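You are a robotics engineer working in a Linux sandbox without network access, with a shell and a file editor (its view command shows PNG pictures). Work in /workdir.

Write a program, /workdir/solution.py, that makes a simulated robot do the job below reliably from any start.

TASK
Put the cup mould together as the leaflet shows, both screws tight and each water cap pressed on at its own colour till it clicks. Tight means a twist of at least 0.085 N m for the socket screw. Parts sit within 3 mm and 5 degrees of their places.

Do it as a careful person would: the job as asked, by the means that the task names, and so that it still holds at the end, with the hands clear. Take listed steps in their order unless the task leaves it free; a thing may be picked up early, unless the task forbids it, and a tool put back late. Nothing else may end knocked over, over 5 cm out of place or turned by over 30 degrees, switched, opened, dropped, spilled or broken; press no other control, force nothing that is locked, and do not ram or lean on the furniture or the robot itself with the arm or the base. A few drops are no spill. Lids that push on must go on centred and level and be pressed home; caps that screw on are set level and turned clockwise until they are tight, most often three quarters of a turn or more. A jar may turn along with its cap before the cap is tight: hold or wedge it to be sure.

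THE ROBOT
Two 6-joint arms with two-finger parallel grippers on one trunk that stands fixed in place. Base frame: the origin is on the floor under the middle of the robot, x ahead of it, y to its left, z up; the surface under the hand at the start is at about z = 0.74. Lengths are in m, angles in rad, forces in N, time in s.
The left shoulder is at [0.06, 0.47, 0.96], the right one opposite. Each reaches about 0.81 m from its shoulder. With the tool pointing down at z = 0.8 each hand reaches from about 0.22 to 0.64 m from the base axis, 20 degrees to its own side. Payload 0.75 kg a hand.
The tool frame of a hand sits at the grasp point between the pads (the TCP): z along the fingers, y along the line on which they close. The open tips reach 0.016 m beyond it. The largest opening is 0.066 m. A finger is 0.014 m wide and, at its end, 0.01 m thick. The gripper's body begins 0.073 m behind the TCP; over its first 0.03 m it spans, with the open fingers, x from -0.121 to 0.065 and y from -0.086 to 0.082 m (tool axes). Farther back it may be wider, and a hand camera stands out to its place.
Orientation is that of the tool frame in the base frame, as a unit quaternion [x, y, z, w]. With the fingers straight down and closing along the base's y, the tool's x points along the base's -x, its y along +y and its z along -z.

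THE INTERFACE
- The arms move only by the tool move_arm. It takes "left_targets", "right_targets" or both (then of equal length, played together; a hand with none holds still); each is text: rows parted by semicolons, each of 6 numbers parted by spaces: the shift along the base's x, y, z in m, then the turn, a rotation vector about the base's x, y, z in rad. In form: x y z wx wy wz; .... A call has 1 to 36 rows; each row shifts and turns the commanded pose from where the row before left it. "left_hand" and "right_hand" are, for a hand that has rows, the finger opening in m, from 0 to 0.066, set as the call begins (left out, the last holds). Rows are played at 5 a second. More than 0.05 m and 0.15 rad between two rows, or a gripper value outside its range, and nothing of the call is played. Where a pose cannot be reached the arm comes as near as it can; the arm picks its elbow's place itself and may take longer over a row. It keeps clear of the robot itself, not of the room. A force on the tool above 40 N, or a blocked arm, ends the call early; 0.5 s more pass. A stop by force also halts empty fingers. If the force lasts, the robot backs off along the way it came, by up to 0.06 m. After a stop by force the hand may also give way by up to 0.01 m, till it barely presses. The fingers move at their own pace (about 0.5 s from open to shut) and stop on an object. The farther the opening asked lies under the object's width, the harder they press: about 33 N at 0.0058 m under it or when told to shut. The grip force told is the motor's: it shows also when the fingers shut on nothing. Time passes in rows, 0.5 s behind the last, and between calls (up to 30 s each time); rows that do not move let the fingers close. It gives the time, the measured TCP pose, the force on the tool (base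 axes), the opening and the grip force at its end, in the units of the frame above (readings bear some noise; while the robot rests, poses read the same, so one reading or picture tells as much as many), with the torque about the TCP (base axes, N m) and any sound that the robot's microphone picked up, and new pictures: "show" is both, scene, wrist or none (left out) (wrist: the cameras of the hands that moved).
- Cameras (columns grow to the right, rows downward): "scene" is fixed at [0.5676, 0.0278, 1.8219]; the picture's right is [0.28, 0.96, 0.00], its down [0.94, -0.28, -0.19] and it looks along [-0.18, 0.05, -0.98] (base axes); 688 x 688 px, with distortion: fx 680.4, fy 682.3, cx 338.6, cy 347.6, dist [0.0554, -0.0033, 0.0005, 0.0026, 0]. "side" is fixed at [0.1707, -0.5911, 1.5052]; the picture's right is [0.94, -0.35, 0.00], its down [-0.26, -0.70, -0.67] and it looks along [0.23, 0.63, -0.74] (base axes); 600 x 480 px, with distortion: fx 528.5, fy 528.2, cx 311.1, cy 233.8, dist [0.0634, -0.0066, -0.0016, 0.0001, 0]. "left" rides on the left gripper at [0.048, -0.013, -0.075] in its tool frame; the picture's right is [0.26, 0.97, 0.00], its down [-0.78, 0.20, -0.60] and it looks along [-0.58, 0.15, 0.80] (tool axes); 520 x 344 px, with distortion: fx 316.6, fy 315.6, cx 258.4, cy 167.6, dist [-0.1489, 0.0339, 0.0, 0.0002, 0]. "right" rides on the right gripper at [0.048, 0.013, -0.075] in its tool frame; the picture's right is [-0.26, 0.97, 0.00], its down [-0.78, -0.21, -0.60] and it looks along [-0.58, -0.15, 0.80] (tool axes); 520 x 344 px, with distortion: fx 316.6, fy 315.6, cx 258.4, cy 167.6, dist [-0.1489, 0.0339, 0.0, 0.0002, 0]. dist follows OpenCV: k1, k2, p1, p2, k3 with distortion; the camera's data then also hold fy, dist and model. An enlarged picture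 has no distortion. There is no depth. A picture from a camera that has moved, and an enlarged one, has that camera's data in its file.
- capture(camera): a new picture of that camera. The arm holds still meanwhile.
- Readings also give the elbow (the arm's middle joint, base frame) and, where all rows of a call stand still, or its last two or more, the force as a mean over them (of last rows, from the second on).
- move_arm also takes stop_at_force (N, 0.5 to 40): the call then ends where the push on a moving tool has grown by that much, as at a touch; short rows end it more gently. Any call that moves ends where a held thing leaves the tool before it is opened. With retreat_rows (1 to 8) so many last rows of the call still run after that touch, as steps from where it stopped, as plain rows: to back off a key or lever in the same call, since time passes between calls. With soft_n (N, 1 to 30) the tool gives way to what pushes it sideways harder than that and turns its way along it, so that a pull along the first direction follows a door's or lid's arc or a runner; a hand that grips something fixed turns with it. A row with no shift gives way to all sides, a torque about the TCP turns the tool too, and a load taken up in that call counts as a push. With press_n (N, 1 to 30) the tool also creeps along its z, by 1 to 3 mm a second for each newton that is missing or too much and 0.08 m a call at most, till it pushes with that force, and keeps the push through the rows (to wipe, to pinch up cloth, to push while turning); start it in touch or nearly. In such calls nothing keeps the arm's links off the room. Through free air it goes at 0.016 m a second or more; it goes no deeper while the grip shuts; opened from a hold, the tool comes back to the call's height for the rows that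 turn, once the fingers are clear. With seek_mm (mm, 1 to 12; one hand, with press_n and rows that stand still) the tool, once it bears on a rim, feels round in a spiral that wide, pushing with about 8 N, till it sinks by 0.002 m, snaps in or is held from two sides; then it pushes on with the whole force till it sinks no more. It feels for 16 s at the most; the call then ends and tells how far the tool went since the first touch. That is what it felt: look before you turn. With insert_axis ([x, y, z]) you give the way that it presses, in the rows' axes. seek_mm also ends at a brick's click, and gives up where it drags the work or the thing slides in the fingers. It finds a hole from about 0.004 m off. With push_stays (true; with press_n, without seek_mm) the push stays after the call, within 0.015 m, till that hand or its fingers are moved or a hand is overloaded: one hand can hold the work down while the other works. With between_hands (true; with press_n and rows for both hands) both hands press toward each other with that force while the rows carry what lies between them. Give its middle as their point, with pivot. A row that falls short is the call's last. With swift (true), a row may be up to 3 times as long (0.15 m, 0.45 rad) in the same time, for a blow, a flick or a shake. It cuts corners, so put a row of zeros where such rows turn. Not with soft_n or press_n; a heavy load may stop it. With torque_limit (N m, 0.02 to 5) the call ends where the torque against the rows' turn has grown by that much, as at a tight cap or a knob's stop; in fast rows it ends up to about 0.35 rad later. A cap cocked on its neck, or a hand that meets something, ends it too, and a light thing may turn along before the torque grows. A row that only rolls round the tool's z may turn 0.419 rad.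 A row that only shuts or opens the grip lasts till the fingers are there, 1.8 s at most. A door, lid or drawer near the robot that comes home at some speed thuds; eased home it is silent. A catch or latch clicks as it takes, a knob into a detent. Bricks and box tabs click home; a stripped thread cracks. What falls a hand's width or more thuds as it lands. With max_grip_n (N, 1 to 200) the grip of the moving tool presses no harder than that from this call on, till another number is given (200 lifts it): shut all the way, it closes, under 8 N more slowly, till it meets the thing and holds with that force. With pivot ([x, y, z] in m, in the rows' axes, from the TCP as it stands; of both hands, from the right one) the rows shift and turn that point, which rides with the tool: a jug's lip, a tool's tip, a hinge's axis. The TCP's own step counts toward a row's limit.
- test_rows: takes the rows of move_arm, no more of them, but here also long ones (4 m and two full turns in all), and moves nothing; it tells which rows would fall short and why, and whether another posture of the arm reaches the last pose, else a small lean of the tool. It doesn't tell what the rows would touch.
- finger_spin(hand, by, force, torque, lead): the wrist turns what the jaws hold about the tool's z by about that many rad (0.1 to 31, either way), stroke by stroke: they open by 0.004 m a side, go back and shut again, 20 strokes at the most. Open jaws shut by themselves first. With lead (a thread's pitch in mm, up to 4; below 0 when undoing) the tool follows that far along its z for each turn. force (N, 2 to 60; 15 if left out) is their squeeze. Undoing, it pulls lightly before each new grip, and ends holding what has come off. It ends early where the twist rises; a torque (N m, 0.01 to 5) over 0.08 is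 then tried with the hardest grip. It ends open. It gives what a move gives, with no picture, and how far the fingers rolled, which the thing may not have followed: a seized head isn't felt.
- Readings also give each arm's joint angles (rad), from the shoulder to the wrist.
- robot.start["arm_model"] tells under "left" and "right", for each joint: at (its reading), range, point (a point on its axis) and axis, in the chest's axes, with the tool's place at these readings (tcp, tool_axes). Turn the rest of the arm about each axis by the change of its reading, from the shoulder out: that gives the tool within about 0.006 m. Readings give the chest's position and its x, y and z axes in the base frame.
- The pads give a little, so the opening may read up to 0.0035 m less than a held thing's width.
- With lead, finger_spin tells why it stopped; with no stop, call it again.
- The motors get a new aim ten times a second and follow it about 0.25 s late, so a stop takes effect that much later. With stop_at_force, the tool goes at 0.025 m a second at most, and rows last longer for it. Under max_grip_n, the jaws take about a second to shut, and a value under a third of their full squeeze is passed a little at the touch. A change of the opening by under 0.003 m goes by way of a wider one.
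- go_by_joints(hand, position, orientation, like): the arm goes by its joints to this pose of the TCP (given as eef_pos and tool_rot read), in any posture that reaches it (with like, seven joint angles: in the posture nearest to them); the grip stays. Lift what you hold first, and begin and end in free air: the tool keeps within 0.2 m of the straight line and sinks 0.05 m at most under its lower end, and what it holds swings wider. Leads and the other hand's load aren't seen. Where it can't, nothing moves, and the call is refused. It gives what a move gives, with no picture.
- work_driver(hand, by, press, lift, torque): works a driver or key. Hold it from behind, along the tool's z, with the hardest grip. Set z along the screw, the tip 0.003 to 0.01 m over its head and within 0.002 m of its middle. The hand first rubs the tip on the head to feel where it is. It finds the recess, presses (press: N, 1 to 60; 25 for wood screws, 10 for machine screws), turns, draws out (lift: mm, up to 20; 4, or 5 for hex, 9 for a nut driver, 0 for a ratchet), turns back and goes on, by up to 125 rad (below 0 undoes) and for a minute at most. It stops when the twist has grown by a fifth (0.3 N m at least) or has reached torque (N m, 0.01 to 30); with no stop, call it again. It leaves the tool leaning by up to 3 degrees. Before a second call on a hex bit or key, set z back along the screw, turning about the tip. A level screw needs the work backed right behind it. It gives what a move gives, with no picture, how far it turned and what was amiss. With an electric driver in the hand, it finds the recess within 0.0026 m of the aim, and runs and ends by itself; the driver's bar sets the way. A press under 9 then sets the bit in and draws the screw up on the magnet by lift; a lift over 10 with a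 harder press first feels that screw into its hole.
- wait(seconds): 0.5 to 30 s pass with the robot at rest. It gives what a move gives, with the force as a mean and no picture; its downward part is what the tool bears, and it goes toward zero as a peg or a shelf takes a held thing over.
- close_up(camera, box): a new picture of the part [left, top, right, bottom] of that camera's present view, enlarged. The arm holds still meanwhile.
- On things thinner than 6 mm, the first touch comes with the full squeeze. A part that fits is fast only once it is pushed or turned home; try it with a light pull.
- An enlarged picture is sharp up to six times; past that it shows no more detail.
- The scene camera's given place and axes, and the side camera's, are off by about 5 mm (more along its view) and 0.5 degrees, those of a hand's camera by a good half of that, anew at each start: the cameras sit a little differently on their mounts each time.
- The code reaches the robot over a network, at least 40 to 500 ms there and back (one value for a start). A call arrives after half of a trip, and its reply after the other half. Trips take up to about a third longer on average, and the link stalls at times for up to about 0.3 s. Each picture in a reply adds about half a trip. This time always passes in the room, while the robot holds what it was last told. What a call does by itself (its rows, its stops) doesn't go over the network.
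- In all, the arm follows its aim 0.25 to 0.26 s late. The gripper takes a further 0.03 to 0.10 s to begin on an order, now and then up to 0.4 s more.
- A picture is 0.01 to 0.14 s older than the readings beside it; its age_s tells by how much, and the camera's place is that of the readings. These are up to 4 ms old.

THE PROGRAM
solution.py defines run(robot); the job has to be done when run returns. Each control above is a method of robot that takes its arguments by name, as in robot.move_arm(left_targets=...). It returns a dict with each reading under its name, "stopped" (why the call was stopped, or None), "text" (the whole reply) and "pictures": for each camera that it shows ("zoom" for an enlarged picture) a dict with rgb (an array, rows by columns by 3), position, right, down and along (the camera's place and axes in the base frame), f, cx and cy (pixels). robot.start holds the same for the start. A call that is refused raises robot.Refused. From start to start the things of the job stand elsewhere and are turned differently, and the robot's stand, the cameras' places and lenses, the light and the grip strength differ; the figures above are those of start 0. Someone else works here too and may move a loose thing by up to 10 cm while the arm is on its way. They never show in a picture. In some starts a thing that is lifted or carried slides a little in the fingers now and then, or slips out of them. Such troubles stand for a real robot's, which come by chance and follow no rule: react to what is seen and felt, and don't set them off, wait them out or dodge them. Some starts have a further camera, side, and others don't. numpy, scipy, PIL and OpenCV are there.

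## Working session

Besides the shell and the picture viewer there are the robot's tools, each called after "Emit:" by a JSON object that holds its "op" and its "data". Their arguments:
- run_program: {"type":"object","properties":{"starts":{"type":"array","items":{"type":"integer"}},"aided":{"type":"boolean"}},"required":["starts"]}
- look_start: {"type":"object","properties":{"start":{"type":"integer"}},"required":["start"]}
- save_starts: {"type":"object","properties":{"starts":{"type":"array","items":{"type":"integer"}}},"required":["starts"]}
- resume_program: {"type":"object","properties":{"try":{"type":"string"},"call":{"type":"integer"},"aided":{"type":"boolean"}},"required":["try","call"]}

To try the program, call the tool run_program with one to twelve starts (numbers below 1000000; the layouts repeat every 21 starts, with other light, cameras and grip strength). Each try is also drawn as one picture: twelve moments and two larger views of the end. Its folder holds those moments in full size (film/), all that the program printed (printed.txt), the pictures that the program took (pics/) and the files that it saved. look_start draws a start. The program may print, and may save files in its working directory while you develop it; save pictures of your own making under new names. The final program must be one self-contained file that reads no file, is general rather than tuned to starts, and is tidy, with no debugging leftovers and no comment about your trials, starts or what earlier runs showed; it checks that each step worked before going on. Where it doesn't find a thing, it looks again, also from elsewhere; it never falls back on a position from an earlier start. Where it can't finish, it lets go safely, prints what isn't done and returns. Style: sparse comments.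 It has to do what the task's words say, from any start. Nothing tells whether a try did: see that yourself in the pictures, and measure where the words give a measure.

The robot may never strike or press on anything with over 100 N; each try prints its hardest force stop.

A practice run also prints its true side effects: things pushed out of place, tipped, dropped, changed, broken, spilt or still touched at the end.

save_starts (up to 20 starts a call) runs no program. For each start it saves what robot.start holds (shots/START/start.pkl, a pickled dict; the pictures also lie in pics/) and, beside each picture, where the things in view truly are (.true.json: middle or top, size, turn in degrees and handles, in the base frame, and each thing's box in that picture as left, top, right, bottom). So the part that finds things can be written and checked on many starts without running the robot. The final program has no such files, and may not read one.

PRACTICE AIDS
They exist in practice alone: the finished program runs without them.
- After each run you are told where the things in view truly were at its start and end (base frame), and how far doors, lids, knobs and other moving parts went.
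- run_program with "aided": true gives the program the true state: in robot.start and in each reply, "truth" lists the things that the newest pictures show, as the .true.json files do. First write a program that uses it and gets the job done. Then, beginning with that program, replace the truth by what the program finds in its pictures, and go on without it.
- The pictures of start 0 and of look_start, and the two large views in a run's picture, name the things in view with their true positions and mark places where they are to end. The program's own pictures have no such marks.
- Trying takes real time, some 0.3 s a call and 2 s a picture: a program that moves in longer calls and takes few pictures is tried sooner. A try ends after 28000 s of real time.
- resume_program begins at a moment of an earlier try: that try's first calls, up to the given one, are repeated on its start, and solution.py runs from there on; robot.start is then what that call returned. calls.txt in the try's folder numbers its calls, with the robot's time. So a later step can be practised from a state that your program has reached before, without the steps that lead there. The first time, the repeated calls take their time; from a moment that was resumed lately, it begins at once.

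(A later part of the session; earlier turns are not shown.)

```bash
cd /workdir; cat src/scout.py src/world.py
```

```text
PARKING = (0.92, 1.5, -1.4)
ROUGH = np.array([0.001, 0.001, 0.001, 1e-4, 1e-4, 1e-4])


def cloud(arm, poses):
    """Points on the hand and its load, in all these poses."""
    P = [hand_points(arm.side, OPEN, 20)]
    if arm.load:
        P += [apply(arm.grip, s.skin[::4]) for s in arm.load.solids]
    return apply_each(np.array(poses), np.vstack(P)).reshape(-1, 3)


class Scout:
    """Moves both arms about the table, and looks with them."""

    def __init__(self, robot):
        self.robot = robot
        self.world = World(robot)
        self.arms = [Arm(robot, side) for side in ("left", "right")]
        self.out = list(self.arms)

    def other(self, arm):
        return self.arms[1 - self.arms.index(arm)]

    def clearance(self, arm, poses):
        P, other = cloud(arm, poses), self.other(arm)
        beside = cKDTree(cloud(other, [other.tool()])).query(P)[0].min() - 0.015
        return min(gap(P, self.world.bodies(arm.load)).min(), beside)

    def route(self, arm, T):
        """A way up to travelling height and across to T that is within reach and clear of things."""
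        up = arm.way_up(arm.tool())
        a, b = arm.polar(up[-1]), arm.polar(T)
        choices = [[]] + [[np.r_[c[0], r, c[2:]] for c in (a, b)] for r in (0.5, 0.43, 0.36)]
        choices += [[np.r_[(a[0] + b[0]) / 2, 0.3, a[2], (a[3] + b[3]) / 2, 0]]]
        choices += [[np.r_[c[0], r, c[2] + rise, c[3], 0] for c in (a, b)] for r, rise in ((0.4, 0), (0.27, 0.03))]
        least = min(0.012, self.clearance(arm, [up[-1], T]) - 0.002)
        for via in choices:
            across = np.array(arm.sweep(a, *via, b))
            if arm.reaches(across[:-1]).all() and self.clearance(arm, across) > least:
                return up[1:] + list(across[:-1]) + [T]
            log("   barred", a.round(2), b.round(2), arm.reaches(across[:-1]).mean().round(2), arm.joints(across)[:, 4].min().round(2), round(self.clearance(arm, across), 3), round(least, 3))  #D
        raise Trouble(f"no way for the {arm.side} arm")

    def travel(self, arm, way, opening=None):
        """Goes to the upper end of the way, and down it."""
        other = self.other(arm)
        if other in self.out and not other.load:
            self.park(other)
        self.out = [arm] + [other] * (other in self.out)
        arm.go(self.route(arm, way[-1]) + way[-2::-1], opening)

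    def park(self, arm, bearing=PARKING[0]):
        arm.go(self.route(arm, arm.folded(bearing)))
        self.out = [a for a in self.out if a is not arm] + [arm] * (bearing < 0)

    def clear_view(self):
        """Parks each arm where it hides least of the table from the scene camera."""
        eye = np.array(self.robot.start["pictures"]["scene"]["position"])
        for arm in sorted(self.arms, key=lambda a: a not in self.out):
            bearing = min(PARKING, key=lambda b: arm.shadow(arm.folded(b), eye) + 0.02 * PARKING.index(b))
            if arm in self.out or bearing != PARKING[0]:
                self.park(arm, bearing)

    def lookout(self, arm, point, turn, lean, distance=None):
        """A pose at travelling height from which the hand's camera looks at the point, or as near as it gets."""
        bearing = np.arctan2(*(point - SHOULDER[arm.side])[1::-1])
        R = tool_rot(bearing + turn, lean)
        eye, along = R @ arm.mount[:3, 3], R @ rot((0, 0.1, 0)) @ arm.mount[:3, 2]
        distance = distance or np.hypot(*along[:2]) * (point[2] - TRAVEL - eye[2]) / along[2]
        return arm.ascent(pose(R, [*(point - eye)[:2] - distance * along[:2] / np.hypot(*along[:2]), TRAVEL]), 0)[0]

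    def calibrate(self, arm):
        world, views = self.world, []
        centre = world.one("base").middle
        own = min((t.middle for t in world.things if t.loose), key=lambda p: abs(p[1] - 0.8 * SHOULDER[arm.side][1]))
        for point, turn, lean in ((own, 0, 0), (centre, 0, 0.05), (centre, 0.7, 0.15), (centre, -0.7, 0.15), (centre, 0, 0.4)):
            T = self.lookout(arm, point, turn, lean)
            if arm.reaches(T):
                self.travel(arm, [T], OPEN)
                views.append(arm.view())
        arm.calibrate_mount(views)
        bodies = world.bodies(world.one("leaflet"))
        shares = [arm.locate(view, bodies, doubt=0.0003) for view in views[1:] + views[:1]]
        if sum(share > 0.55 for share in shares) < 2:
            raise Trouble(f"the {arm.side} hand's camera does not find the mould")
        for view in views:
            view.T = arm.tool(view.q) @ arm.mount
            world.look_with_hand(view, arm.own_fingers(view.q))

    def look_round(self, point, turn=0.0):
        """Looks at what stands round the point with a hand's camera."""
        options = []
        for arm, lean in product(self.arms, (0.3, 0.5, 0.7, 0.9)):
            T = self.lookout(arm, point, turn, lean)
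            if arm.reaches(T) and self.clearance(arm, [T]) > 0.02:
                x, y, z = apply(inv(T @ arm.mount), point)
                options.append((np.hypot(x / z, y / z + 0.1) + 0.2 * lean + 0.2 * (arm not in self.out), arm, T))
        if options:
            _, arm, T = min(options, key=first)
            self.travel(arm, [T], OPEN)
            view = arm.view()
            arm.locate(view, self.world.bodies(self.world.one("leaflet")), doubt=0.001)
            self.world.look_with_hand(view, arm.own_fingers())

    def search(self, places=()):
        """Looks for the missing parts: at the likely places, then from the scene camera, then all over the table."""
        for turn, place in product((0, 0.8, -0.8), places):
            if self.world.missing():
                self.look_round(np.r_[place[:2], TABLE], turn)
        if places and self.world.missing():
            self.clear_view()
            self.world.look_again("scene")
        for k, y in enumerate(np.arange(-0.45, 0.5, 0.18)):
            for x in (0.33, 0.5, 0.65)[::(-1) ** k]:
                if self.world.missing():
                    self.look_round(np.array([x, y, TABLE]))

    def look_at(self, arm, thing, reach=9):
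        """Sets a standing part's place right from the hand's picture."""
        world, view = self.world, arm.view()
        others = world.bodies(thing, world.one("leaflet"))
        arm.locate(view, [*others, thing.body], doubt=0.001)
        others += [arm.own_fingers(), self.other(arm).own_fingers()]
        T = slide(view, thing.solids, thing.T, others, reach, 0.004 if self.other(arm).load is thing else 1e-6)
        score = match(view, thing.solids, T, others)[0]
        log("   seen", thing.kind, round(score, 2), ((T - thing.T)[:3, 3] * 1e3).round(1))  #D
        if score < 0.36:
            world.not_there.append(Thing(thing.kind, thing.T))
            raise Trouble(f"the {thing.kind} is not where it was")
        thing.T = T

    def sight(self, arm, but=None):
        """Takes a picture at the mould, and from it the places of the hand, its load and the top plate."""
        view, things = arm.view(), self.world.things
        if arm.load:
            arm.check_grip(view)
        fixed = [t for t in things if t is not but and (t.placed or t.kind in ("base", "rack", "holder"))]
        hiding = [t.body for t in things if t.kind != "leaflet" and t not in fixed]
        arm.locate(view, [t.body for t in fixed], [*hiding, self.other(arm).own_fingers()])
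        top = self.world.top()
        if top.loose and top is not but:
            others = [*self.world.bodies(top), arm.own_fingers()]
            D, seen, _ = align(view, [top.body], others, top.T[:3, 3], [4e-4, 4e-4, 1e-6, 1e-6, 1e-6, 0.002], (3, 2, 2))
            if seen > 0.6:
                top.T = D @ top.T
            log("   top", round(seen, 2), ((top.T - self.world.one("base").T)[:2, 3] * 1e3).round(2))  #D
        return view

    def vantages(self, arm, point, poses):
        """The poses, clear of the other hand in these poses, from which the point shows; each with its line of sight."""
        other = self.other(arm)
        taken, bodies = cKDTree(cloud(other, poses)), self.world.bodies(other.load)
        for turn, lean, distance in product(np.linspace(-1.2, 1.2, 9), (0.2, 0.45, 0.7, 0.9), (0.15, 0.22, 0.28, 0.34, 0.42)):
            T = self.lookout(arm, point, turn, lean, distance)
            eye, P = (T @ arm.mount)[:3, 3], cloud(arm, [T])
            x, y, z = apply(inv(T @ arm.mount), point)
            if abs(x) < 0.25 * z and -0.4 * z < y < 0.15 * z and strain(arm, T) < 5 and taken.query(P)[0].min() > 0.04:
                hiding = [*bodies, other.own_fingers(), (fingers(OPEN, 3.0), T)]
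                if gap(P, bodies).min() > 0.02 and not hidden(point + np.outer((0.002, 0.015), UP), eye, hiding).any():
                    yield T, point - eye

    def posts(self, arm, point, poses):
        """Two vantages from which the other hand, between them, sees best where something is."""
        found = [(T, (np.eye(3) - np.outer(ray, ray) / (ray @ ray)) / (ray @ ray))
                 for T, ray in self.vantages(self.other(arm), point, [*poses, *arm.way_up(arm.tool(), *arm.retreat)])]
        pairs = [(np.trace(np.linalg.inv(a + b + 0.1 * np.eye(3))), [A, B]) for (A, a), (B, b) in combinations(found, 2)]
        log("   posts", len(found), [((T @ self.other(arm).mount)[:3, 3] - point).round(2) for T in min(pairs, key=first)[1]] if pairs else "")  #D
        return min(pairs, key=first)[1] if pairs else [T for T, _ in found]

    def watch(self, arm, target, point, posts, doubt):
        """Measures, with the other hand's camera, how the load stands to the target at the point."""
        helper, thing, world = self.other(arm), arm.load, self.world
        arm.feel_load()
        thing.T, doubt = arm.held(), np.diag(doubt) ** 2
        before = thing.T  #D
        for post in posts:
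            if np.linalg.norm((helper.tool() - post)[:3, 3]) > 0.01:
                self.travel(helper, [post], OPEN)
            view, hands = helper.view(), [arm.own_fingers(), helper.own_fingers()]
            helper.locate(view, world.bodies(thing, world.one("leaflet")), [thing.body, *hands], 0.0005)
            near = helper.enlarge(view, (point + thing.T[:3, 3]) / 2 + 0.004 * UP, 0.05)
            D, seen, _ = pinpoint(near, [target.body], [*world.bodies(target), *hands], point, np.diag(ROUGH) ** 2)
            view.T, near.T = inv(D) @ view.T, inv(D) @ near.T
            log("   target", round(seen, 2), (small_motion(D, point)[:3] * 1e3).round(2))  #D
            for picture in (view, near) if thing.kind == "key" else (near,):
                D, share, left = pinpoint(picture, [thing.body], [*world.bodies(thing), *hands], thing.T[:3, 3], doubt)
                log("   load", round(share, 2), (small_motion(D, thing.T[:3, 3]) * 1e3).round(2))  #D
                if min(seen, share) > 0.3:
                    thing.T, doubt = D @ thing.T, left
            keep("watch", CALLS[3], target.kind, target.T.copy(), thing.kind, before, thing.T.copy(), arm.own_fingers()[1], arm.width, view, near)  #D
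        arm.grip = inv(arm.tool()) @ thing.T
        posts.reverse()


PLATES = ("stripper", "cavity", "runner")
COUNT = {"stripper": 1, "cavity": 1, "runner": 1, "pillar": 2, "collar": 1, "ring": 2, "insert": 2, "core": 2,
         "red cap": 1, "blue cap": 1, "bush": 1, "screw": 2}
HALF_TURN = pose(rz(np.pi))
RACK_BEHIND, HOLDER_BESIDE = pose(p=(0, 0.137, 0)), pose(p=(0.24, 0.135, 0))
IN_HOLDER = pose(p=KEY_FOOT * MM * UP)


class Thing:
    def __init__(self, kind, T):
        self.kind, self.T, self.solids = kind, T, SHAPES[kind]
        self.loose, self.round = kind in COUNT, isinstance(self.solids[0], Turned)
        self.placed, self.turned, self.twisted, self.heading = False, 0.0, 0.0, None

    @property
    def body(self):
        return self.solids, self.T

    @property
    def fallen(self):
        return self.T[2, 2] < 0.9

    @property
    def middle(self):
        return apply(self.T, (self.solids[0].lo + self.solids[0].hi) / 2)


def gap(P, bodies, far=0.05):
    """How far each of the points lies from the nearest body, up to far."""
    out = np.full(P.shape[:-1], far)
    for solids, T in bodies:
        local = apply(inv(T), P)
        for s in solids:
            near = ((local > s.lo - far) & (local < s.hi + far)).all(-1)
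            if near.any():
                out[near] = np.minimum(out[near], s.gap(local[near]))
    return out


def pose_of(view, bodies):
    """The share of the bodies' edges that shows, and the first body's pose, when they are fitted as one."""
    T = bodies[0][1]
    D, share, _ = align(view, bodies, [], T[:3, 3], [0.01] * 5 + [0.03], (10, 8, 6, 4, 3, 2, 2))
    return share, D @ T


def colour_fits(kind, warm, red):
    if kind == "red cap":
        return red > 0.2 and red > 0.72 * warm
    if kind == "blue cap":
        return warm < -0.12
    if kind == "stripper":
        return warm < -0.04
    if kind in ("core", "collar"):
        return warm > 0.1 and red < 0.72 * warm
    return -0.08 < warm < (0.45 if kind == "ring" else 0.2)


class World:
    """What stands where. Its frame is the base frame, but for the scene camera's error along the table."""

    def __init__(self, robot):
        self.robot = robot
        self.things = []
        self.corrections = {}
        self.upset, self.not_there, self.lost = set(), [], []

    def bodies(self, *but):
        return [t.body for t in self.things if t not in but]

    def one(self, kind):
        return next(t for t in self.things if t.kind == kind)

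    def top(self):
        """The plate that lies uppermost in the mould, or the base."""
        return max((t for t in self.things if t.kind == "base" or t.placed and t.kind in PLATES), key=lambda t: t.T[2, 3])

    def missing(self):
        return [k for k, n in COUNT.items() if sum(t.kind == k for t in self.things) < n]

    def picture(self, camera, box=None, white=None):
        if box is None:
            view = View(self.robot.capture(camera=camera)["pictures"][camera])
        else:
            view = View(self.robot.close_up(camera=camera, box=[int(b) for b in box])["pictures"]["zoom"])
        view.T = self.corrections.get(camera, np.eye(4)) @ view.T
        view.white = table_colour(view) if white is None else white
        return view

    def enlarge(self, camera, whole, uv, size):
        size = min(int(size), whole.w)
        extent = np.array([size, size * whole.h // whole.w])
        corner = np.clip(uv - extent / 2, 0, (whole.w, whole.h) - extent).astype(int)
        return self.picture(camera, [*corner, *(corner + extent)], whole.white)

    def mould_view(self, camera, whole, base):
        points = np.vstack([apply(base @ pose(p=(0, y, z)), SHAPES["base"][1].skin) for y, z in ((0, 0.06), (0.09, 0))])
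        uv = whole.project(points)
        size = (np.ptp(uv, axis=0) * (1, whole.w / whole.h)).max()
        return self.enlarge(camera, whole, (uv.min(0) + uv.max(0)) / 2, size + 16)

    def tiles(self, camera, whole):
        """Enlarged pictures that cover the table."""
        uv = plan_view(whole, 0.02, 0.02)[0][2:-2, 3:-3].reshape(-1, 2)
        uv = uv[whole.within(uv)]
        size = int(whole.w * 0.00062 / pixel_size(whole, self.one("base").middle))
        extent = np.array([size, size * whole.h // whole.w])
        counts = np.maximum(np.ceil((np.ptp(uv, axis=0) - 30) / (extent - 30)), 1).astype(int)
        us, vs = (np.linspace(a, b, n) for a, b, n in zip(uv.min(0) + extent / 2, uv.max(0) - extent / 2, counts))
        return [self.enlarge(camera, whole, np.array([u, v]), size) for u in us for v in vs
                if (np.abs(uv - (u, v)) < extent / 2 - 15).all(1).sum() > 6]

    def find_fixtures(self, camera):
        whole = self.picture(camera)
        for guess in flat_search(whole, SHAPES["base"][0], 3):
            view = self.mould_view(camera, whole, guess)
            share, seen = max((pose_of(view, [(SHAPES["base"], guess @ turn)]) for turn in (np.eye(4), HALF_TURN)),
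                              key=first)
            if share > 0.55:
                break
        else:
            raise Trouble("the mould's base is not in sight")
        both = pose_of(view, [(SHAPES["base"], seen), (SHAPES["rack"], seen @ RACK_BEHIND)])
        if both[0] > 0.85 * share:
            seen = both[1]
        eye = view.T[:3, 3]
        place = eye + (seen[:3, 3] - eye) * (TABLE - eye[2]) / (seen[2, 3] - eye[2])
        base = pose(rz(np.arctan2(seen[1, 0], seen[0, 0])), place)
        self.corrections[camera] = base @ inv(seen)
        for v in (whole, view):
            v.T = self.corrections[camera] @ v.T
        warm = tint(view, view.project(apply(base, [[(s * (NIPPLE[0] + 10) * MM, NIPPLE[1] * MM, 0.012) for s in (1, -1)]])))[0]
        self.red_side = 1 if warm[0, 0] > warm[0, 1] else -1
        self.things = [Thing("base", base), Thing("leaflet", find_leaflet(whole, base))]
        tiles = self.tiles(camera, whole)
        self.find_fixture(tiles, "rack", [base @ RACK_BEHIND, *flat_search(whole, SHAPES["rack"][0], 2)])
        self.find_key(whole, tiles)
        return whole, tiles

    def find_fixture(self, views, kind, guesses):
        score, T = max((self.try_fit(views, kind, T @ turn) for T in guesses for turn in (np.eye(4), HALF_TURN)), key=first)
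        self.things.append(Thing(kind, T))
        log(kind, round(score, 2), ((inv(self.one("base").T) @ T)[:2, 3] * 1e3).round(1), np.degrees(np.arctan2(T[1, 0], T[0, 0])).round())  #D

    def find_key(self, whole, tiles):
        base, handle = self.one("base").T, find_handle(whole)
        self.things = [t for t in self.things if t.kind not in ("key", "holder")]
        under = pose(base[:3, :3], handle[:3, 3])
        self.find_fixture(tiles, "key", [base @ HOLDER_BESIDE @ IN_HOLDER, handle @ IN_HOLDER])
        self.find_fixture(tiles, "holder", [base @ HOLDER_BESIDE, under, under @ pose(rz(np.pi / 2))])

    def try_fit(self, views, kind, T, others=()):
        """A score for such a thing near T, and the pose in which it fits best."""
        thing, others = Thing(kind, T), [*self.bodies(), *others]
        view = clearest(views, thing.middle)
        thing.T = slide(view, thing.solids, T, others)
        return self.score(view, thing, others), thing.T

    def score(self, view, thing, others):
        score, sight, colour = match(view, thing.solids, thing.T, others)
        if thing.loose and not colour_fits(thing.kind, *colour):
            return 0.0
        errors = sum(np.linalg.norm(t.middle - thing.middle) < 0.006 and t.T[:3, 2] @ thing.T[:3, 2] > 0.8 for t in self.not_there)
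        return score * min(1.0, 0.5 + sight) - 0.06 * errors

    def has_room(self, kind, T):
        if any(t.kind == kind and np.linalg.norm((t.T - T)[:3, 3]) < 0.003 for t in self.lost):
            return all(np.linalg.norm((t.T - T)[:3, 3]) > 0.005 for t in self.things if t.kind == kind)
        if kind == "pillar" and np.linalg.norm(self.rack_holes() - T[:3, 3], axis=1).min() < 0.003:
            return all(np.linalg.norm(t.T[:3, 3] - T[:3, 3]) > 0.01 for t in self.things if t.kind == kind)
        return gap(apply(T, SHAPES[kind][0].skin), self.bodies()).min() > -0.0025

    def rack_holes(self):
        rack = self.one("rack")
        return apply(rack.T, [(x, y, 0.004) for x, y, d in rack.solids[0].holes if d > 0.012])

    def accept(self, views, guesses, least, others=()):
        """Takes in the best of the guesses, (kind, pose) pairs, for the things that are missing."""
        fits = [(*self.try_fit(views, kind, T, others), kind) for kind, T in guesses]
        for score, T, kind in sorted(fits, key=lambda f: -f[0]):
            if score > least and kind in self.missing() and self.has_room(kind, T):
                thing = Thing(kind, T)
                if self.score(clearest(views, thing.middle), thing, [*self.bodies(), *others]) > least:
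                    self.things.append(thing)

    def strange_spots(self, views, others):
        """Places on the table near which a picture shows edges that no known thing explains."""
        spots = np.array([(x, y, TABLE) for x in np.arange(*AREA[:, 0], 0.04) for y in np.arange(*AREA[:, 1], 0.04)])
        strange = {}
        for view in views:
            known = np.zeros((view.h, view.w), np.uint8)
            for solids, T in [*self.bodies(), *others]:
                for s in solids:
                    P = apply(inv(view.T) @ T, s.skin)
                    uv = view.pixels(P[(P[:, 2] > 0.01) & (np.hypot(P[:, 0], P[:, 1]) < 1.4 * P[:, 2])])
                    if len(uv) > 2:
                        cv2.fillConvexPoly(known, cv2.convexHull(uv.astype(np.int32)), 1)
            edges = (view.ridges(2).max(0) > 0.45) & (cv2.dilate(known, np.ones((9, 9))) == 0)
            strange[view] = cv2.distanceTransform((~edges).astype(np.uint8), cv2.DIST_L2, 3)
        for spot in spots:
            view = clearest(views, spot + 0.01 * UP)
            uv, reach = view.project(spot + 0.01 * UP), 0.036 / pixel_size(view, spot)
            if view.within(uv, -reach / 2) and view.sample(uv[None, None], strange[view])[0, 0] < reach:
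                yield spot

    def postures(self, kind):
        """How such a part may stand or, once it has been upset, lie on a level face."""
        rests = SHAPES[kind][0].rests() if kind in self.upset else []
        lying = [pose(rz(a)) @ T for T in rests if T[2, 2] > -0.9 for a in np.arange(24) * np.pi / 12]
        return [np.eye(4), *lying, *(T for T in rests if T[2, 2] < -0.9 and kind not in ("ring", "collar", "pillar"))]

    def guesses(self, views, kind, spots):
        postures = self.postures(kind)
        found = [cell_search(clearest(views, p + 0.015 * UP), SHAPES[kind], pose(p=p) @ T, 0.02) for p in spots for T in postures]
        out, count = [], 6 if len(postures) == 1 else 14
        for score, T in sorted(found, key=lambda f: -f[0]):
            if score > 0.4 and len(out) < count and self.has_room(kind, T):
                if all(np.linalg.norm((T - U)[:3, 3]) > 0.004 + 0.006 * (T[2, 2] < 0.9) or T[:3, 2] @ U[:3, 2] < 0.8 for _, U in out):
                    out.append((kind, T))
        return out

    def find_parts(self, whole, views, others=(), least=0.55):
        """Looks for the parts that are missing, standing on the table, in the rack or on the mould's base."""
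        self.accept(views, [(t.kind, t.T) for t in self.lost if t.T[2, 3] > TABLE + 0.002], least, others)
        plates = [k for k in self.missing() if k in PLATES]
        self.accept(views, [(k, T) for k in plates for T in flat_search(whole, SHAPES[k][0], 4)], least, others)
        if "pillar" in self.missing():
            self.accept(views, [("pillar", pose(p=p)) for p in self.rack_holes()], least, others)
        top = self.top()
        decks = [*apply(self.one("base").T, grid((X, 0.12, 0.04), (Y, 0.04, 0.04)) + 0.012 * UP)]
        if top.kind == "runner":
            decks += [*apply(top.T, grid((X, 0.08, 0.04), (Y, 0.01, 0.01)) + 0.014 * UP)]
        for on_table in (True, False):
            kinds = [k for k in self.missing() if k not in PLATES]
            spots = list(self.strange_spots(views, others)) if on_table and kinds else decks
            for group in ([k for k in kinds if k != "screw"], [k for k in kinds if k == "screw"]):
                self.accept(views, [g for k in group for g in self.guesses(views, k, spots)], least + 0.05 * (not on_table), others)

    def revise(self, whole, views, others=()):
        """Forgets the loose parts that do not show where they should, and looks for those that are missing."""
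        for thing in [t for t in self.things if t.loose and not t.placed]:
            view, rest = clearest(views, thing.middle), [*self.bodies(thing), *others]
            if view.within(view.project(thing.middle), 10) and pixel_size(view, thing.middle) < 0.0013:
                T = slide(view, thing.solids, thing.T, rest)
                score, sight, _ = match(view, thing.solids, T, rest)
                log("   still there", thing.kind, round(score, 2), round(sight, 2), ((T - thing.T)[:2, 3] * 1e3).round(1))  #D
                if sight > 0.75 and score < 0.25:
                    self.things.remove(thing)
                elif sight > 0.75 and score > 0.6 and np.linalg.norm((T - thing.T)[:3, 3]) > 0.003:
                    thing.T = T
        if self.missing():
            log("   looking for", self.missing())  #D
            self.find_parts(whole, views, others)
            log("   missing", self.missing())  #D

    def look_again(self, camera):
        whole = self.picture(camera)
        self.revise(whole, self.tiles(camera, whole))

    def look_with_hand(self, view, own_fingers):
        view.white = table_colour(view, [own_fingers, *self.bodies()])
        self.revise(view, [view], [own_fingers])
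```

```bash
cd /workdir; cat src/plan.py src/order.py
```

```text
# For each kind: its width where it is held, the heights over its foot at which the fingertips may end,
# and the top of the band on which they bear (mm).
HOLD = {"core": (30, [22.5], 30), "ring": (38, [2.5], 9), "pillar": (12, [29, 41], 68), "stripper": (52, [2.5], 10),
        "cavity": (52, [12, 16], 28), "insert": (18, [29.8], 38), "runner": (52, [3], 14), "screw": (10, [16, 18.5], 23.5),
        "bush": (24, [15.5], 24.3), "collar": (48, [2.8], 10.8), "red cap": (22, [6], 17.5), "blue cap": (22, [6], 17.5),
        "head": (10, [18.7], 23.5)}
# A plate can also be held by the web between its two big holes.
WEB = {"stripper": 21.4, "cavity": 22.6, "runner": 41.7}
PAD = np.array([(-6.1, 0, 0), (-0.9, 0, 15.3), (9.1, 0, 15.3), (12.1, 0, 0)]) * MM
LEANS = np.radians([0, 8, 15, 22, 29, 36, 41, 46, 50, 54])
LOOK_BACK = 0.055


def block_points(*sections, step):
    """Points on the skin of a body given by its sections, (y, x0, x1, z0, z1) in mm."""
    sections, P = np.array(sections, float), []
    ys = np.linspace(*sections[[0, -1], 0], 2 + int(np.ptp(sections[:, 0]) / step))
    for y in ys:
        x0, x1, z0, z1 = (np.interp(y, sections[:, 0], c) for c in sections.T[1:])
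        xs, zs = (np.linspace(a, b, 2 + int((b - a) / step)) for a, b in ((x0, x1), (z0, z1)))
        P += [(x, y, z) for x in xs for z in zs if x in (x0, x1) or z in (z0, z1) or y in ys[[0, -1]]]
    return np.array(P) * MM


@lru_cache
def hand_points(side, opening, step=7):
    """Points on the hand's skin, in the tool frame: rail, camera, bracket with its strut, wrist and fingers."""
    camera = 13 if side == "right" else -13
    P = [block_points((-84, -21, 21, -104, -75), (-25, -32, 32, -104, -75), (25, -32, 32, -104, -75),
                      (84, -21, 21, -104, -75), step=step),
         block_points((camera - 12, 32, 66, -99, -74), (camera + 12, 32, 66, -99, -74), step=step),
         block_points((-28, -120, -56, -138, -95), (28, -120, -56, -138, -95), step=1.5 * step),
         block_points((-15, -56, -32, -120, -95), (15, -56, -32, -120, -95), step=step),
         block_points((-33, -36, 36, -235, -104), (33, -36, 36, -235, -104), step=2 * step)]
    sections = np.array([(15.3, -0.9, 9.1, 0, 2.5), (-38, -19, 20, 4.5, 25), (-50, -28, 29, 6, 25), (-75, -24, 24, 6, 26)])
    for z in np.r_[15.3:-8:-0.4 * step, -10:-75:-step]:
        x0, x1, y0, y1 = (np.interp(-z, -sections[:, 0], c) for c in sections.T[1:])
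        P.append(np.array([(x, s * (opening / MM / 2 + y), z) for x in np.linspace(x0, x1, 4) for y in (y0, y1)
                           for s in (1, -1)]) * MM)
    return np.vstack(P)


Hold = namedtuple("Hold", "cost lean tool width openings")


def holds(kind):
    """The ways to hold a part, each with the tool's pose in the part's frame."""
    width, heights, top = HOLD[kind]
    plate = kind in PLATES
    styles = [(0.5 * k, 0, width, height, (14, 9, 6), LEANS) for k, height in enumerate(heights)]
    if plate:
        styles.append((30, np.pi / 2, WEB[kind], top - 7, (10,), LEANS[:5]))
    out = []
    for cost, heading, width, height, margins, leans in styles:
        for lean, shift in product(leans, (0,) if plate else (0, -0.002, 0.002, -0.0035, 0.0035)):
            R = tool_rot(0, lean)
            T = pose(R, [shift - R[0] @ PINCH, 0, height * MM - (PAD @ R[2]).min()])
            x, _, z = apply(T, PAD[::-1]).T
            bearing = top * MM - np.interp(0, np.maximum.accumulate(x), z)
            if bearing > 0.0028:
                out.append(Hold(cost + 5 * lean ** 2 + (shift / 0.0022) ** 2 + (0.004 / bearing) ** 2, lean,
                                pose(rz(heading)) @ T, width * MM, [(width + m) * MM for m in margins]))
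    return out


def hold_at(cost, lean, x, z, width):
    R = tool_rot(0, lean)
    return Hold(cost, lean, pose(R, np.array([x, 0, z]) * MM - R @ PINCH), width * MM, [(width + m) * MM for m in (14, 9, 6)])


def side_holds(kind):
    """The ways to hold a part from its side, so as to lay it down anew."""
    width, heights, top = HOLD[kind]
    return [hold_at(5 * (lean - np.pi / 2) ** 2, side * lean, -side * shift, (heights[-1] + top) / 2, width)
            for lean, side, shift in product(np.radians(np.arange(60, 145, 12)), (1, -1), (0, 2))]


HOLDS = {kind: holds(kind) for kind in HOLD}
HOLDS["key"] = [hold_at(5 * lean ** 2, lean, 1.5, KEY - 10, 16) for lean in np.radians(np.arange(0, 67, 6))]
END_HOLDS = [hold_at(0, lean, -27, KEY - 10, 16) for lean in np.radians([48, 54, 60])]


def yaw_of(T):
    return np.arctan2(T[1, 0], T[0, 0])


def upright(yaw, foot):
    return pose(rz(yaw), foot)


CELL, FAR = 0.003, 0.018
CORNER, CELLS = np.array([0.1, -0.75, TABLE - 0.006]), (270, 500, 92)


@lru_cache(60)
def imprint(solid, place):
    T = np.reshape(place, (4, 4))
    P = apply(T, solid.skin)
    lo, hi = (np.clip((p - CORNER) / CELL, 0, CELLS).astype(int) for p in (P.min(0) - FAR, P.max(0) + FAR + CELL))
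    box = tuple(map(slice, lo, hi))
    cells = CORNER + CELL * np.mgrid[box].reshape(3, -1).T
    return box, solid.gap(apply(inv(T), cells)).reshape(hi - lo).astype(np.float32)


class Room:
    """How far each place over the table lies from the nearest thing, up to FAR."""

    def __init__(self, bodies):
        self.bodies = bodies
        self.field = np.empty(CELLS, np.float32)
        self.field[:] = np.minimum(CORNER[2] - TABLE + CELL * np.arange(CELLS[2]), FAR)
        for solids, T in bodies:
            for box, gaps in (imprint(s, tuple(T.flat)) for s in solids):
                np.minimum(self.field[box], gaps, out=self.field[box])

    def gap(self, P):
        return map_coordinates(self.field, np.moveaxis((P - CORNER) / CELL, -1, 0), order=1, mode="nearest")

    def rise(self, kind, foot):
        """How far a part must be lifted to pass over what stands near it."""
        reach = np.linalg.norm(SHAPES[kind][0].hi[:2]) + 0.03
        P = np.vstack([apply(T, s.skin) for solids, T in self.bodies for s in solids if solids is not SHAPES["leaflet"]])
        return max(P[np.hypot(*(P - foot)[:, :2].T) < reach, 2].max(initial=0) + 0.01 - foot[2], 0.025)


# `turn` is about the part's own axis. The empty hand comes or goes by `back` along its fingers;
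# `way` is the lift and the way back with the part.
Stance = namedtuple("Stance", "cost turn opening back way")
Plan = namedtuple("Plan", "cost arm hold take put")
NO_STANCE = Stance(np.inf, np.eye(4), OPEN, 0, (0, 0))
NO_PLAN = Plan(np.inf, None, None, None, None)
LOW_WAYS = [(0.005, 0.06), (0.02, 0.06), (0.005, 0.1), (0.02, 0.1), (0.005, 0.14)]


def strain(arm, poses):
    """A cost for an elbow that is nearly straight and a wrist that is little bent or far rolled."""
    q = arm.joints(poses)
    cost = (np.maximum(0.95 - q[..., 2], 0) / 0.3) ** 2 + (np.maximum(0.55 - q[..., 4], 0) / 0.2) ** 2 + q[..., 5] ** 2 / 3
    return np.where(arm.reaches(poses), cost, np.inf)


def crowding(room, P):
    """A cost for how near points come to things or, less so, to the table; infinite where they touch."""
    height, gaps = P[..., 2] - TABLE, room.gap(P)
    table = np.where(gaps > height - 0.0002, 0.003, 0)
    nearest = (gaps + table).min(-1)
    cost = np.maximum(0.01 / np.maximum(nearest + 0.001, 1e-4) - 0.6, 0) ** 2
    return np.where((nearest > 0.0004) & (height.min(-1) > 0.0012), cost, np.inf)


def good_enough(choices, rate):
    """The cost and the best of the choices, which are rated in turn till one is good; later ones cost more."""
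    best = (np.inf, choices[0])
    for k, choice in enumerate(choices):
        if best[0] > 1.5 * k + 0.5 or k == 0:
            best = min(best, (rate(choice) + 1.5 * k, choice), key=first)
    return best


def turns(kind, T, mould):
    """The turns about a part's own axis that make no matter, with a cost for each."""
    if kind == "key":
        offs = np.radians(np.tile(np.arange(-21, 22, 7), 2))
        return offs + np.repeat([0, np.pi], 7), 20 * offs ** 2
    if kind in PLATES or abs(T[2, 2]) < 0.9:
        return np.array([0, np.pi]), 0
    return yaw_of(mould) - yaw_of(T) + np.radians(np.arange(0, 360, 7.5)), 0


class Stances:
    """The ways for one hand to take a part from T, or to put it there."""

    def __init__(self, room, arm, kind, T, taking, holds=None):
        self.room, self.arm, self.kind, self.holds, self.known = room, arm, kind, holds or HOLDS[kind], {}
        rise = room.rise(kind, T[:3, 3])
        self.ways = [(rise, 0.0)] + (LOW_WAYS if taking else [])
        angles, extra = turns(kind, T, room.bodies[0][1])
        self.turns = np.array([pose(rz(a)) for a in angles])
        tools = T @ self.turns @ np.array([h.tool for h in self.holds])[:, None]
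        costs = strain(arm, np.array([tools, raised(tools, 0.025 if taking else rise), backed(tools, LOOK_BACK)])).max(0) + extra
        costs += [[3 * arm.mishaps[kind, hold.lean]] for hold in self.holds]
        high = tools.copy()
        high[..., 2, 3] = TRAVEL + 0.03
        costs[(arm.joints(high)[..., 4] < LOWEST[4]) | (tools[..., 2, 2] > -0.38)] = np.inf
        self.tools, self.costs, self.bounds = tools, costs, costs.copy()
        for h, hold in enumerate(self.holds):
            fit = costs[h] < np.inf
            if fit.any():
                P = apply_each(tools[h, fit], hand_points(arm.side, hold.openings[-1], 30))
                self.bounds[h, fit] += crowding(room, P)

    def best(self, h):
        """The best stance with hold h."""
        if h not in self.known:
            best = NO_STANCE
            for y in np.argsort(self.bounds[h])[:12]:
                if self.bounds[h, y] < best.cost - 0.5:
                    best = min(best, self.closely(h, y, best.cost - self.costs[h, y]), key=first)
            self.known[h] = best
        return self.known[h]

    def least(self):
        """The cost of the best hold and stance."""
        costs, best = np.array([hold.cost for hold in self.holds]), np.inf
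        bounds = costs + self.bounds.min(1)
        for h in np.argsort(bounds):
            if bounds[h] < 0.8 * best - 1:
                best = min(best, costs[h] + self.best(h).cost)
        return best

    def rate(self, poses, P):
        poses = np.array(poses)
        return crowding(self.room, apply_each(poses, P).reshape(-1, 3)) if self.arm.reaches(poses).all() else np.inf

    def closely(self, h, y, limit):
        arm, hold, tool = self.arm, self.holds[h], self.tools[h, y]
        skin = apply(inv(hold.tool), np.vstack([s.skin for s in SHAPES[self.kind]]))

        def loaded(way):
            poses = arm.way_up(tool, *way)
            free = len(spaced(way[0])) - 1
            part = self.room.gap(apply_each(np.array(poses[free:]), skin)).min()
            return self.rate(poses[1:], hand_points(arm.side, hold.width)) if part > 0.0025 else np.inf

        near = [backed(tool, d) for d in (0, 0.012, 0.03)]
        cost, opening = good_enough(hold.openings, lambda o: self.rate(near, hand_points(arm.side, o)))
        if cost >= limit:
            return NO_STANCE
        far, back = good_enough((LOOK_BACK, 0.1, 0.14),
                                lambda d: self.rate(arm.way_up(tool, 0, d)[3:], hand_points(arm.side, opening)))
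        if far >= limit:
            return NO_STANCE
        out, way = good_enough(self.ways, loaded)
        return Stance(self.costs[h, y] + max(cost, far, out), self.turns[y], opening, back, way)


def carry(takes, puts, best=NO_PLAN):
    """The best plan that joins the two, if it beats the one given."""
    bounds = np.array([hold.cost for hold in takes.holds]) + takes.bounds.min(1) + 1.5 * puts.bounds.min(1)
    for h in np.argsort(bounds):
        if bounds[h] < 0.85 * best.cost - 0.5 and takes.best(h).cost < np.inf:
            hold, take, put = takes.holds[h], takes.best(h), puts.best(h)
            best = min(best, Plan(hold.cost + take.cost + 1.5 * put.cost, takes.arm, hold, take, put), key=first)
    return best


def stroke(room, arm, hold, foot, step, least, most):
    """The cost and the falling headings of the best stroke about the upright through foot; its sizes are in degrees."""
    yaws, best = np.radians(np.arange(360, -360, -step)), (np.inf, None)
    tools = np.array([upright(yaw, foot) for yaw in yaws]) @ hold.tool
    strains = strain(arm, np.array([tools, raised(tools, 0.02)])).max(0)
    fit = strains < 4
    if fit.any():
        P = hand_points(arm.side, hold.openings[0], 14)
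        fit[fit] = room.gap(apply_each(tools[fit], P[P[:, 2] < 0])).min(1) > 0.005
    for n in range(round(least / step), round(most / step) + 1, 2):
        for i in np.flatnonzero(np.convolve(fit, np.ones(n + 1), "valid") > n):
            best = min(best, (hold.cost + 300 / (n * step) + strains[i:i + n + 1].mean(), yaws[i:i + n + 1]), key=first)
    return best


# In the leaflet's order: the part, its places (mm, the mould's axes), the height of its foot there,
# and the height at which it meets a rim on the way down.
Step = namedtuple("Step", "kind places foot rim")
STEPS = [Step("core", [(30, 0), (-30, 0)], 12, 32),
         Step("ring", [(30, 0), (-30, 0)], 32, 54),
         Step("pillar", [(72, 0), (-72, 0)], 12, 32),
         Step("stripper", [(0, 0)], 32, 82),
         Step("cavity", [(0, 0)], 42, 82),
         Step("insert", [(30, 0), (-30, 0)], 42, 70),
         Step("runner", [(0, 0)], 70, 82),
         Step("screw", [(57, 17), (-57, -17)], 70, 84),
         Step("bush", [(0, 0)], 70.5, 84),
         Step("collar", [(0, 0)], 84, 96),
         Step("red cap", [(112, -36)], 12, 28),
         Step("blue cap", [(-112, -36)], 12, 28)]
STAGE = {step.kind: k for k, step in enumerate(STEPS)}
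SCREW_HOME, SCREW = 0.066, 0.024
DETOUR = 30
Move = namedtuple("Move", "thing plan goal final")


class Planner:
    """Chooses the next move: a part into the mould, or to a handier spot on the table."""

    def __init__(self, world, arms):
        self.world, self.arms, self.times, self.laid = world, arms, {}, []
        feet = np.vstack([apply(t.T, s.skin) for t in world.things if t.kind != "leaflet" for s in t.solids])
        self.table = ConvexHull(feet[:, :2]).equations

    def waiting(self, kind=None):
        return [t for t in self.world.things if t.loose and not t.placed and kind in (None, t.kind)]

    def goals(self, kind):
        """The places for this kind that are still empty."""
        step, side = STEPS[STAGE[kind]], (self.world.red_side if "cap" in kind else 1, 1)
        goals = [self.world.one("base").T @ pose(p=np.r_[np.multiply(place, side), step.foot] * MM) for place in step.places]
        filled = [t.T[:2, 3] for t in self.world.things if t.placed and t.kind == kind]
        return [G for G in goals if all(np.linalg.norm(p - G[:2, 3]) > 0.01 for p in filled)]

    def foreseen(self, stage, *but):
        """The bodies as they will stand when that step begins."""
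        stay = [t.body for t in self.world.things if t not in but and (t.placed or STAGE.get(t.kind, stage) >= stage)]
        return stay + [(SHAPES[step.kind], G) for step in STEPS[:stage] for G in self.goals(step.kind)]

    def stances(self, bodies, kind, T, taking):
        room = Room(bodies)
        return [Stances(room, arm, kind, T, taking) for arm in self.arms]

    def take_cost(self, thing, bodies):
        return min(s.least() for s in self.stances(bodies, thing.kind, thing.T, True))

    def time_for(self, thing, stage):
        """The step at which the part is best picked up: the growing mould may bar the way to it later."""
        if thing not in self.times:
            own = STAGE[thing.kind]
            costs = {own: self.take_cost(thing, self.foreseen(own, thing))}
            if costs[own] > DETOUR:
                for k in range(own - 1, stage - 1, -1):
                    costs[k] = DETOUR + self.take_cost(thing, self.foreseen(k, thing))
            self.times[thing] = min(costs, key=costs.get)
            log("   time for", thing.kind, {k: round(c) if c < 1e9 else c for k, c in costs.items()}) if len(costs) > 1 else 0  #D
        return self.times[thing]

    def direct(self, thing, goal, bodies):
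        """The best plan to carry the part to its goal, and the cost of doing so directly or by a detour."""
        takes, puts = self.stances(bodies, thing.kind, thing.T, True), self.stances(bodies, thing.kind, goal, False)
        plan = NO_PLAN
        for pair in zip(takes, puts):
            plan = carry(*pair, plan)
        if plan.cost < DETOUR:
            return plan, plan.cost
        return plan, min(plan.cost, DETOUR + min(s.least() for s in takes) + 1.5 * min(s.least() for s in puts))

    def spots(self, kind, bodies, arms, distance=0.54):
        """Free places on the table, those first that are roomy and handy for these arms."""
        if kind == "key":
            return [upright(yaw, p) for p in self.world.rack_holes() for yaw in np.arange(6) * np.pi / 6]
        points = np.array([(x, y, TABLE) for x in np.arange(*AREA[:, 0], 0.02) for y in np.arange(*AREA[:, 1], 0.02)])
        yaws = np.radians(np.arange(0, 180, 30)) if kind in PLATES else [0]
        poses = np.array([upright(yaw, p) for p in points for yaw in yaws])
        skin = SHAPES[kind][0].skin
        P = apply_each(poses, skin[::1 + len(skin) // 60])
        on_table = (P[..., :2] @ self.table[:, :2].T + self.table[:, 2]).max((1, 2)) < 0
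        poses, clear = poses[on_table], gap(P[on_table], bodies, 0.08).min(1)
        costs = ((0.08 - clear) / 0.025) ** 2
        for arm in arms:
            d = (poses[:, :3, 3] - SHOULDER[arm.side]) * (1, 1, 0)
            costs += ((np.linalg.norm(d, axis=1) - distance) / 0.09) ** 2
            if kind in PLATES:
                costs += 2 * (1 - ((d * poses[:, :3, 0]).sum(1) ** 2 / (d * d).sum(1)))
        out = []
        for T in poses[np.argsort(costs)][clear[np.argsort(costs)] > 0.012]:
            if all(np.linalg.norm((T - U)[:3, 3]) > 0.035 or abs(wrap(yaw_of(T) - yaw_of(U))) > 0.6 for U in out):
                out.append(T)
                if len(out) == 12:
                    break
        return out

    def detour(self, thing, goal):
        """The best move to a spot from which the part can be taken to its goal when its time comes."""
        kind, best, least = thing.kind, None, np.inf
        now, then = self.world.bodies(thing), self.foreseen(STAGE[kind], thing)
        room, later = Room(now), Room(then)
        for takes, puts in product(self.stances(now, kind, thing.T, True), self.stances(then, kind, goal, False)):
            bound = takes.least() + 1.5 * puts.least()
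            for spot in self.spots(kind, now, (takes.arm, puts.arm)) if bound < least else ():
                if bound + 4 < least:
                    plan = carry(takes, Stances(room, takes.arm, kind, spot, False))
                    if plan.cost < least:
                        cost = plan.cost + carry(Stances(later, puts.arm, kind, spot, True), puts).cost
                        if cost < least:
                            best, least = Move(thing, plan, spot, False), cost
        return best

    def turn_round(self, thing):
        """A move that lays a fallen part down so that it can be stood up."""
        kind, bodies, best, least = thing.kind, self.world.bodies(thing), None, np.inf
        room, holds = Room(bodies), side_holds(kind)
        lying = max(SHAPES[kind][0].rests(), key=lambda T: T[2, 2])
        for arm in self.arms:
            takes = Stances(room, arm, kind, thing.T, True, holds)
            bound = takes.least()
            for spot, yaw in product(self.spots(kind, bodies, [arm], 0.42), np.arange(8) * np.pi / 4):
                if bound + 12 < least:
                    T = spot @ pose(rz(yaw)) @ lying
                    then = Stances(room, arm, kind, T, True).least()
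                    if bound + then < least:
                        plan = carry(takes, Stances(room, arm, kind, T, False, holds))
                        if plan.cost + then < least:
                            best, least = Move(thing, plan, T, False), plan.cost + then
        return best

    def aside(self, thing):
        moves = (self.detour(thing, goal) for goal in self.goals(thing.kind))
        return next((move for move in moves if move), None)

    def next_move(self, stage):
        kind = STEPS[stage].kind
        for thing in self.waiting():
            if thing.kind != kind and self.time_for(thing, stage) <= stage:
                self.times[thing] = STAGE[thing.kind]
                move = self.aside(thing)
                if move:
                    return move
        things, goals, options = self.waiting(kind), self.goals(kind), []
        for (i, thing), (j, goal) in product(enumerate(things), enumerate(goals)):
            plan, cost = self.direct(thing, goal, self.world.bodies(thing))
            then = 0
            if cost < np.inf and len(things) == len(goals) == 2:
                then = self.direct(things[1 - i], goals[1 - j], [*self.world.bodies(*things), (thing.solids, goal)])[1]
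            options.append((cost + min(then, 500), cost, Move(thing, plan, goal, True)))
        for _, cost, move in sorted(options, key=first):
            if move.thing.fallen and cost > 2 * DETOUR and move.thing not in self.laid:
                self.laid.append(move.thing)
                move = self.turn_round(move.thing) or move
                if not move.final:
                    return move
            detour = self.detour(move.thing, move.goal) if cost < move.plan.cost else None
            if detour or move.plan.cost < np.inf:
                return detour or move
        for thing, other in product(things, self.waiting()):
            if 0 < np.linalg.norm(other.middle - thing.middle) < 0.15:
                move = self.take_cost(thing, self.world.bodies(thing, other)) < np.inf and self.aside(other)
                if move:
                    return move
        raise Trouble(f"no way to reach the {kind}" if things else f"the {kind} is not in sight")

    def refuge(self, arm):
        """A stance and a spot for setting down what the hand holds."""
        kind, bodies = arm.load.kind, self.world.bodies(arm.load)
        room, found = Room(bodies), []
        rest = np.eye(4) if abs(arm.hold.lean) < 1 else max(SHAPES[kind][0].rests(), key=lambda T: T[2, 2])
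        for k, spot in enumerate(self.spots(kind, bodies, [arm])):
            stance = Stances(room, arm, kind, spot @ rest, False, [arm.hold]).best(0)
            found.append((stance.cost + 0.3 * k, stance, spot @ rest))
        if not found or min(found, key=first)[0] == np.inf:
            raise Trouble(f"no room to set the {kind} down")
        return min(found, key=first)[1:]

    def strokes(self, screw):
        """The arm, hold and falling headings that give the longest stroke with a good bite on the screw's head."""
        room, foot = Room(self.world.bodies(screw)), [*screw.T[:2, 3], TABLE + SCREW_HOME]
        found = [(*stroke(room, arm, hold, foot, 7.5, 45, 180), arm, hold) for arm, hold in product(self.arms, HOLDS["head"])]
        cost, yaws, arm, hold = min(found, key=first)
        if cost == np.inf:
            raise Trouble("no way to turn the screw")
        return arm, hold, yaws

    def key_stroke(self, arm, hold, screw):
        room = Room(self.world.bodies(self.world.one("key")))
        return stroke(room, arm, hold, [*screw.T[:2, 3], TABLE + SCREW_HOME + SCREW], 2.5, 70, 110)

    def key_plans(self, screws):
        """The plan to take the key from its holder and, if the other hand must work it, the plan to take it over."""
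        key, best = self.world.one("key"), (np.inf,)
        room = Room(self.world.bodies(key))
        for arm, other in (self.arms, self.arms[::-1]):
            takes = Stances(room, arm, "key", key.T, True)
            ends = Stances(room, other, "key", key.T, True, END_HOLDS)
            for h, hold in enumerate(takes.holds):
                cost = sum(self.key_stroke(arm, hold, screw)[0] for screw in screws)
                if cost < best[0]:
                    take = takes.best(h)
                    best = min(best, (cost + take.cost, Plan(0, arm, hold, take, take), None), key=first)
                for e, end in enumerate(END_HOLDS):
                    fetch = ends.best(e)
                    if hold.lean + end.lean > 1.75 and cost + fetch.cost + DETOUR < best[0]:
                        best = (cost + fetch.cost + DETOUR, Plan(0, other, end, fetch, fetch), (arm, hold))
        if best[0] == np.inf:
            raise Trouble("no way to work the key")
        return best[1:]

    def meeting(self, giver, taker, hold):
        """The key's pose, in the giver's terms, in which the two hands meet at most ease."""
        heading, height = -np.sign(SHOULDER[giver.side][1]) * np.pi / 2, TRAVEL + 0.036 - giver.hold.tool[2, 3]
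        places = grid((X, 0.1, 0.025), (Y, 0.1, 0.025)) + (0.38, 0, height)
        poses = np.array([upright(heading + turn, p) for p in places for turn in (-0.3, -0.15, 0, 0.15, 0.3)])
        tools = ((giver, poses @ giver.hold.tool), (taker, poses @ HALF_TURN @ hold.tool))
        return poses[sum(strain(arm, T) + strain(arm, backed(T, LOOK_BACK)) for arm, T in tools).argmin()]
```

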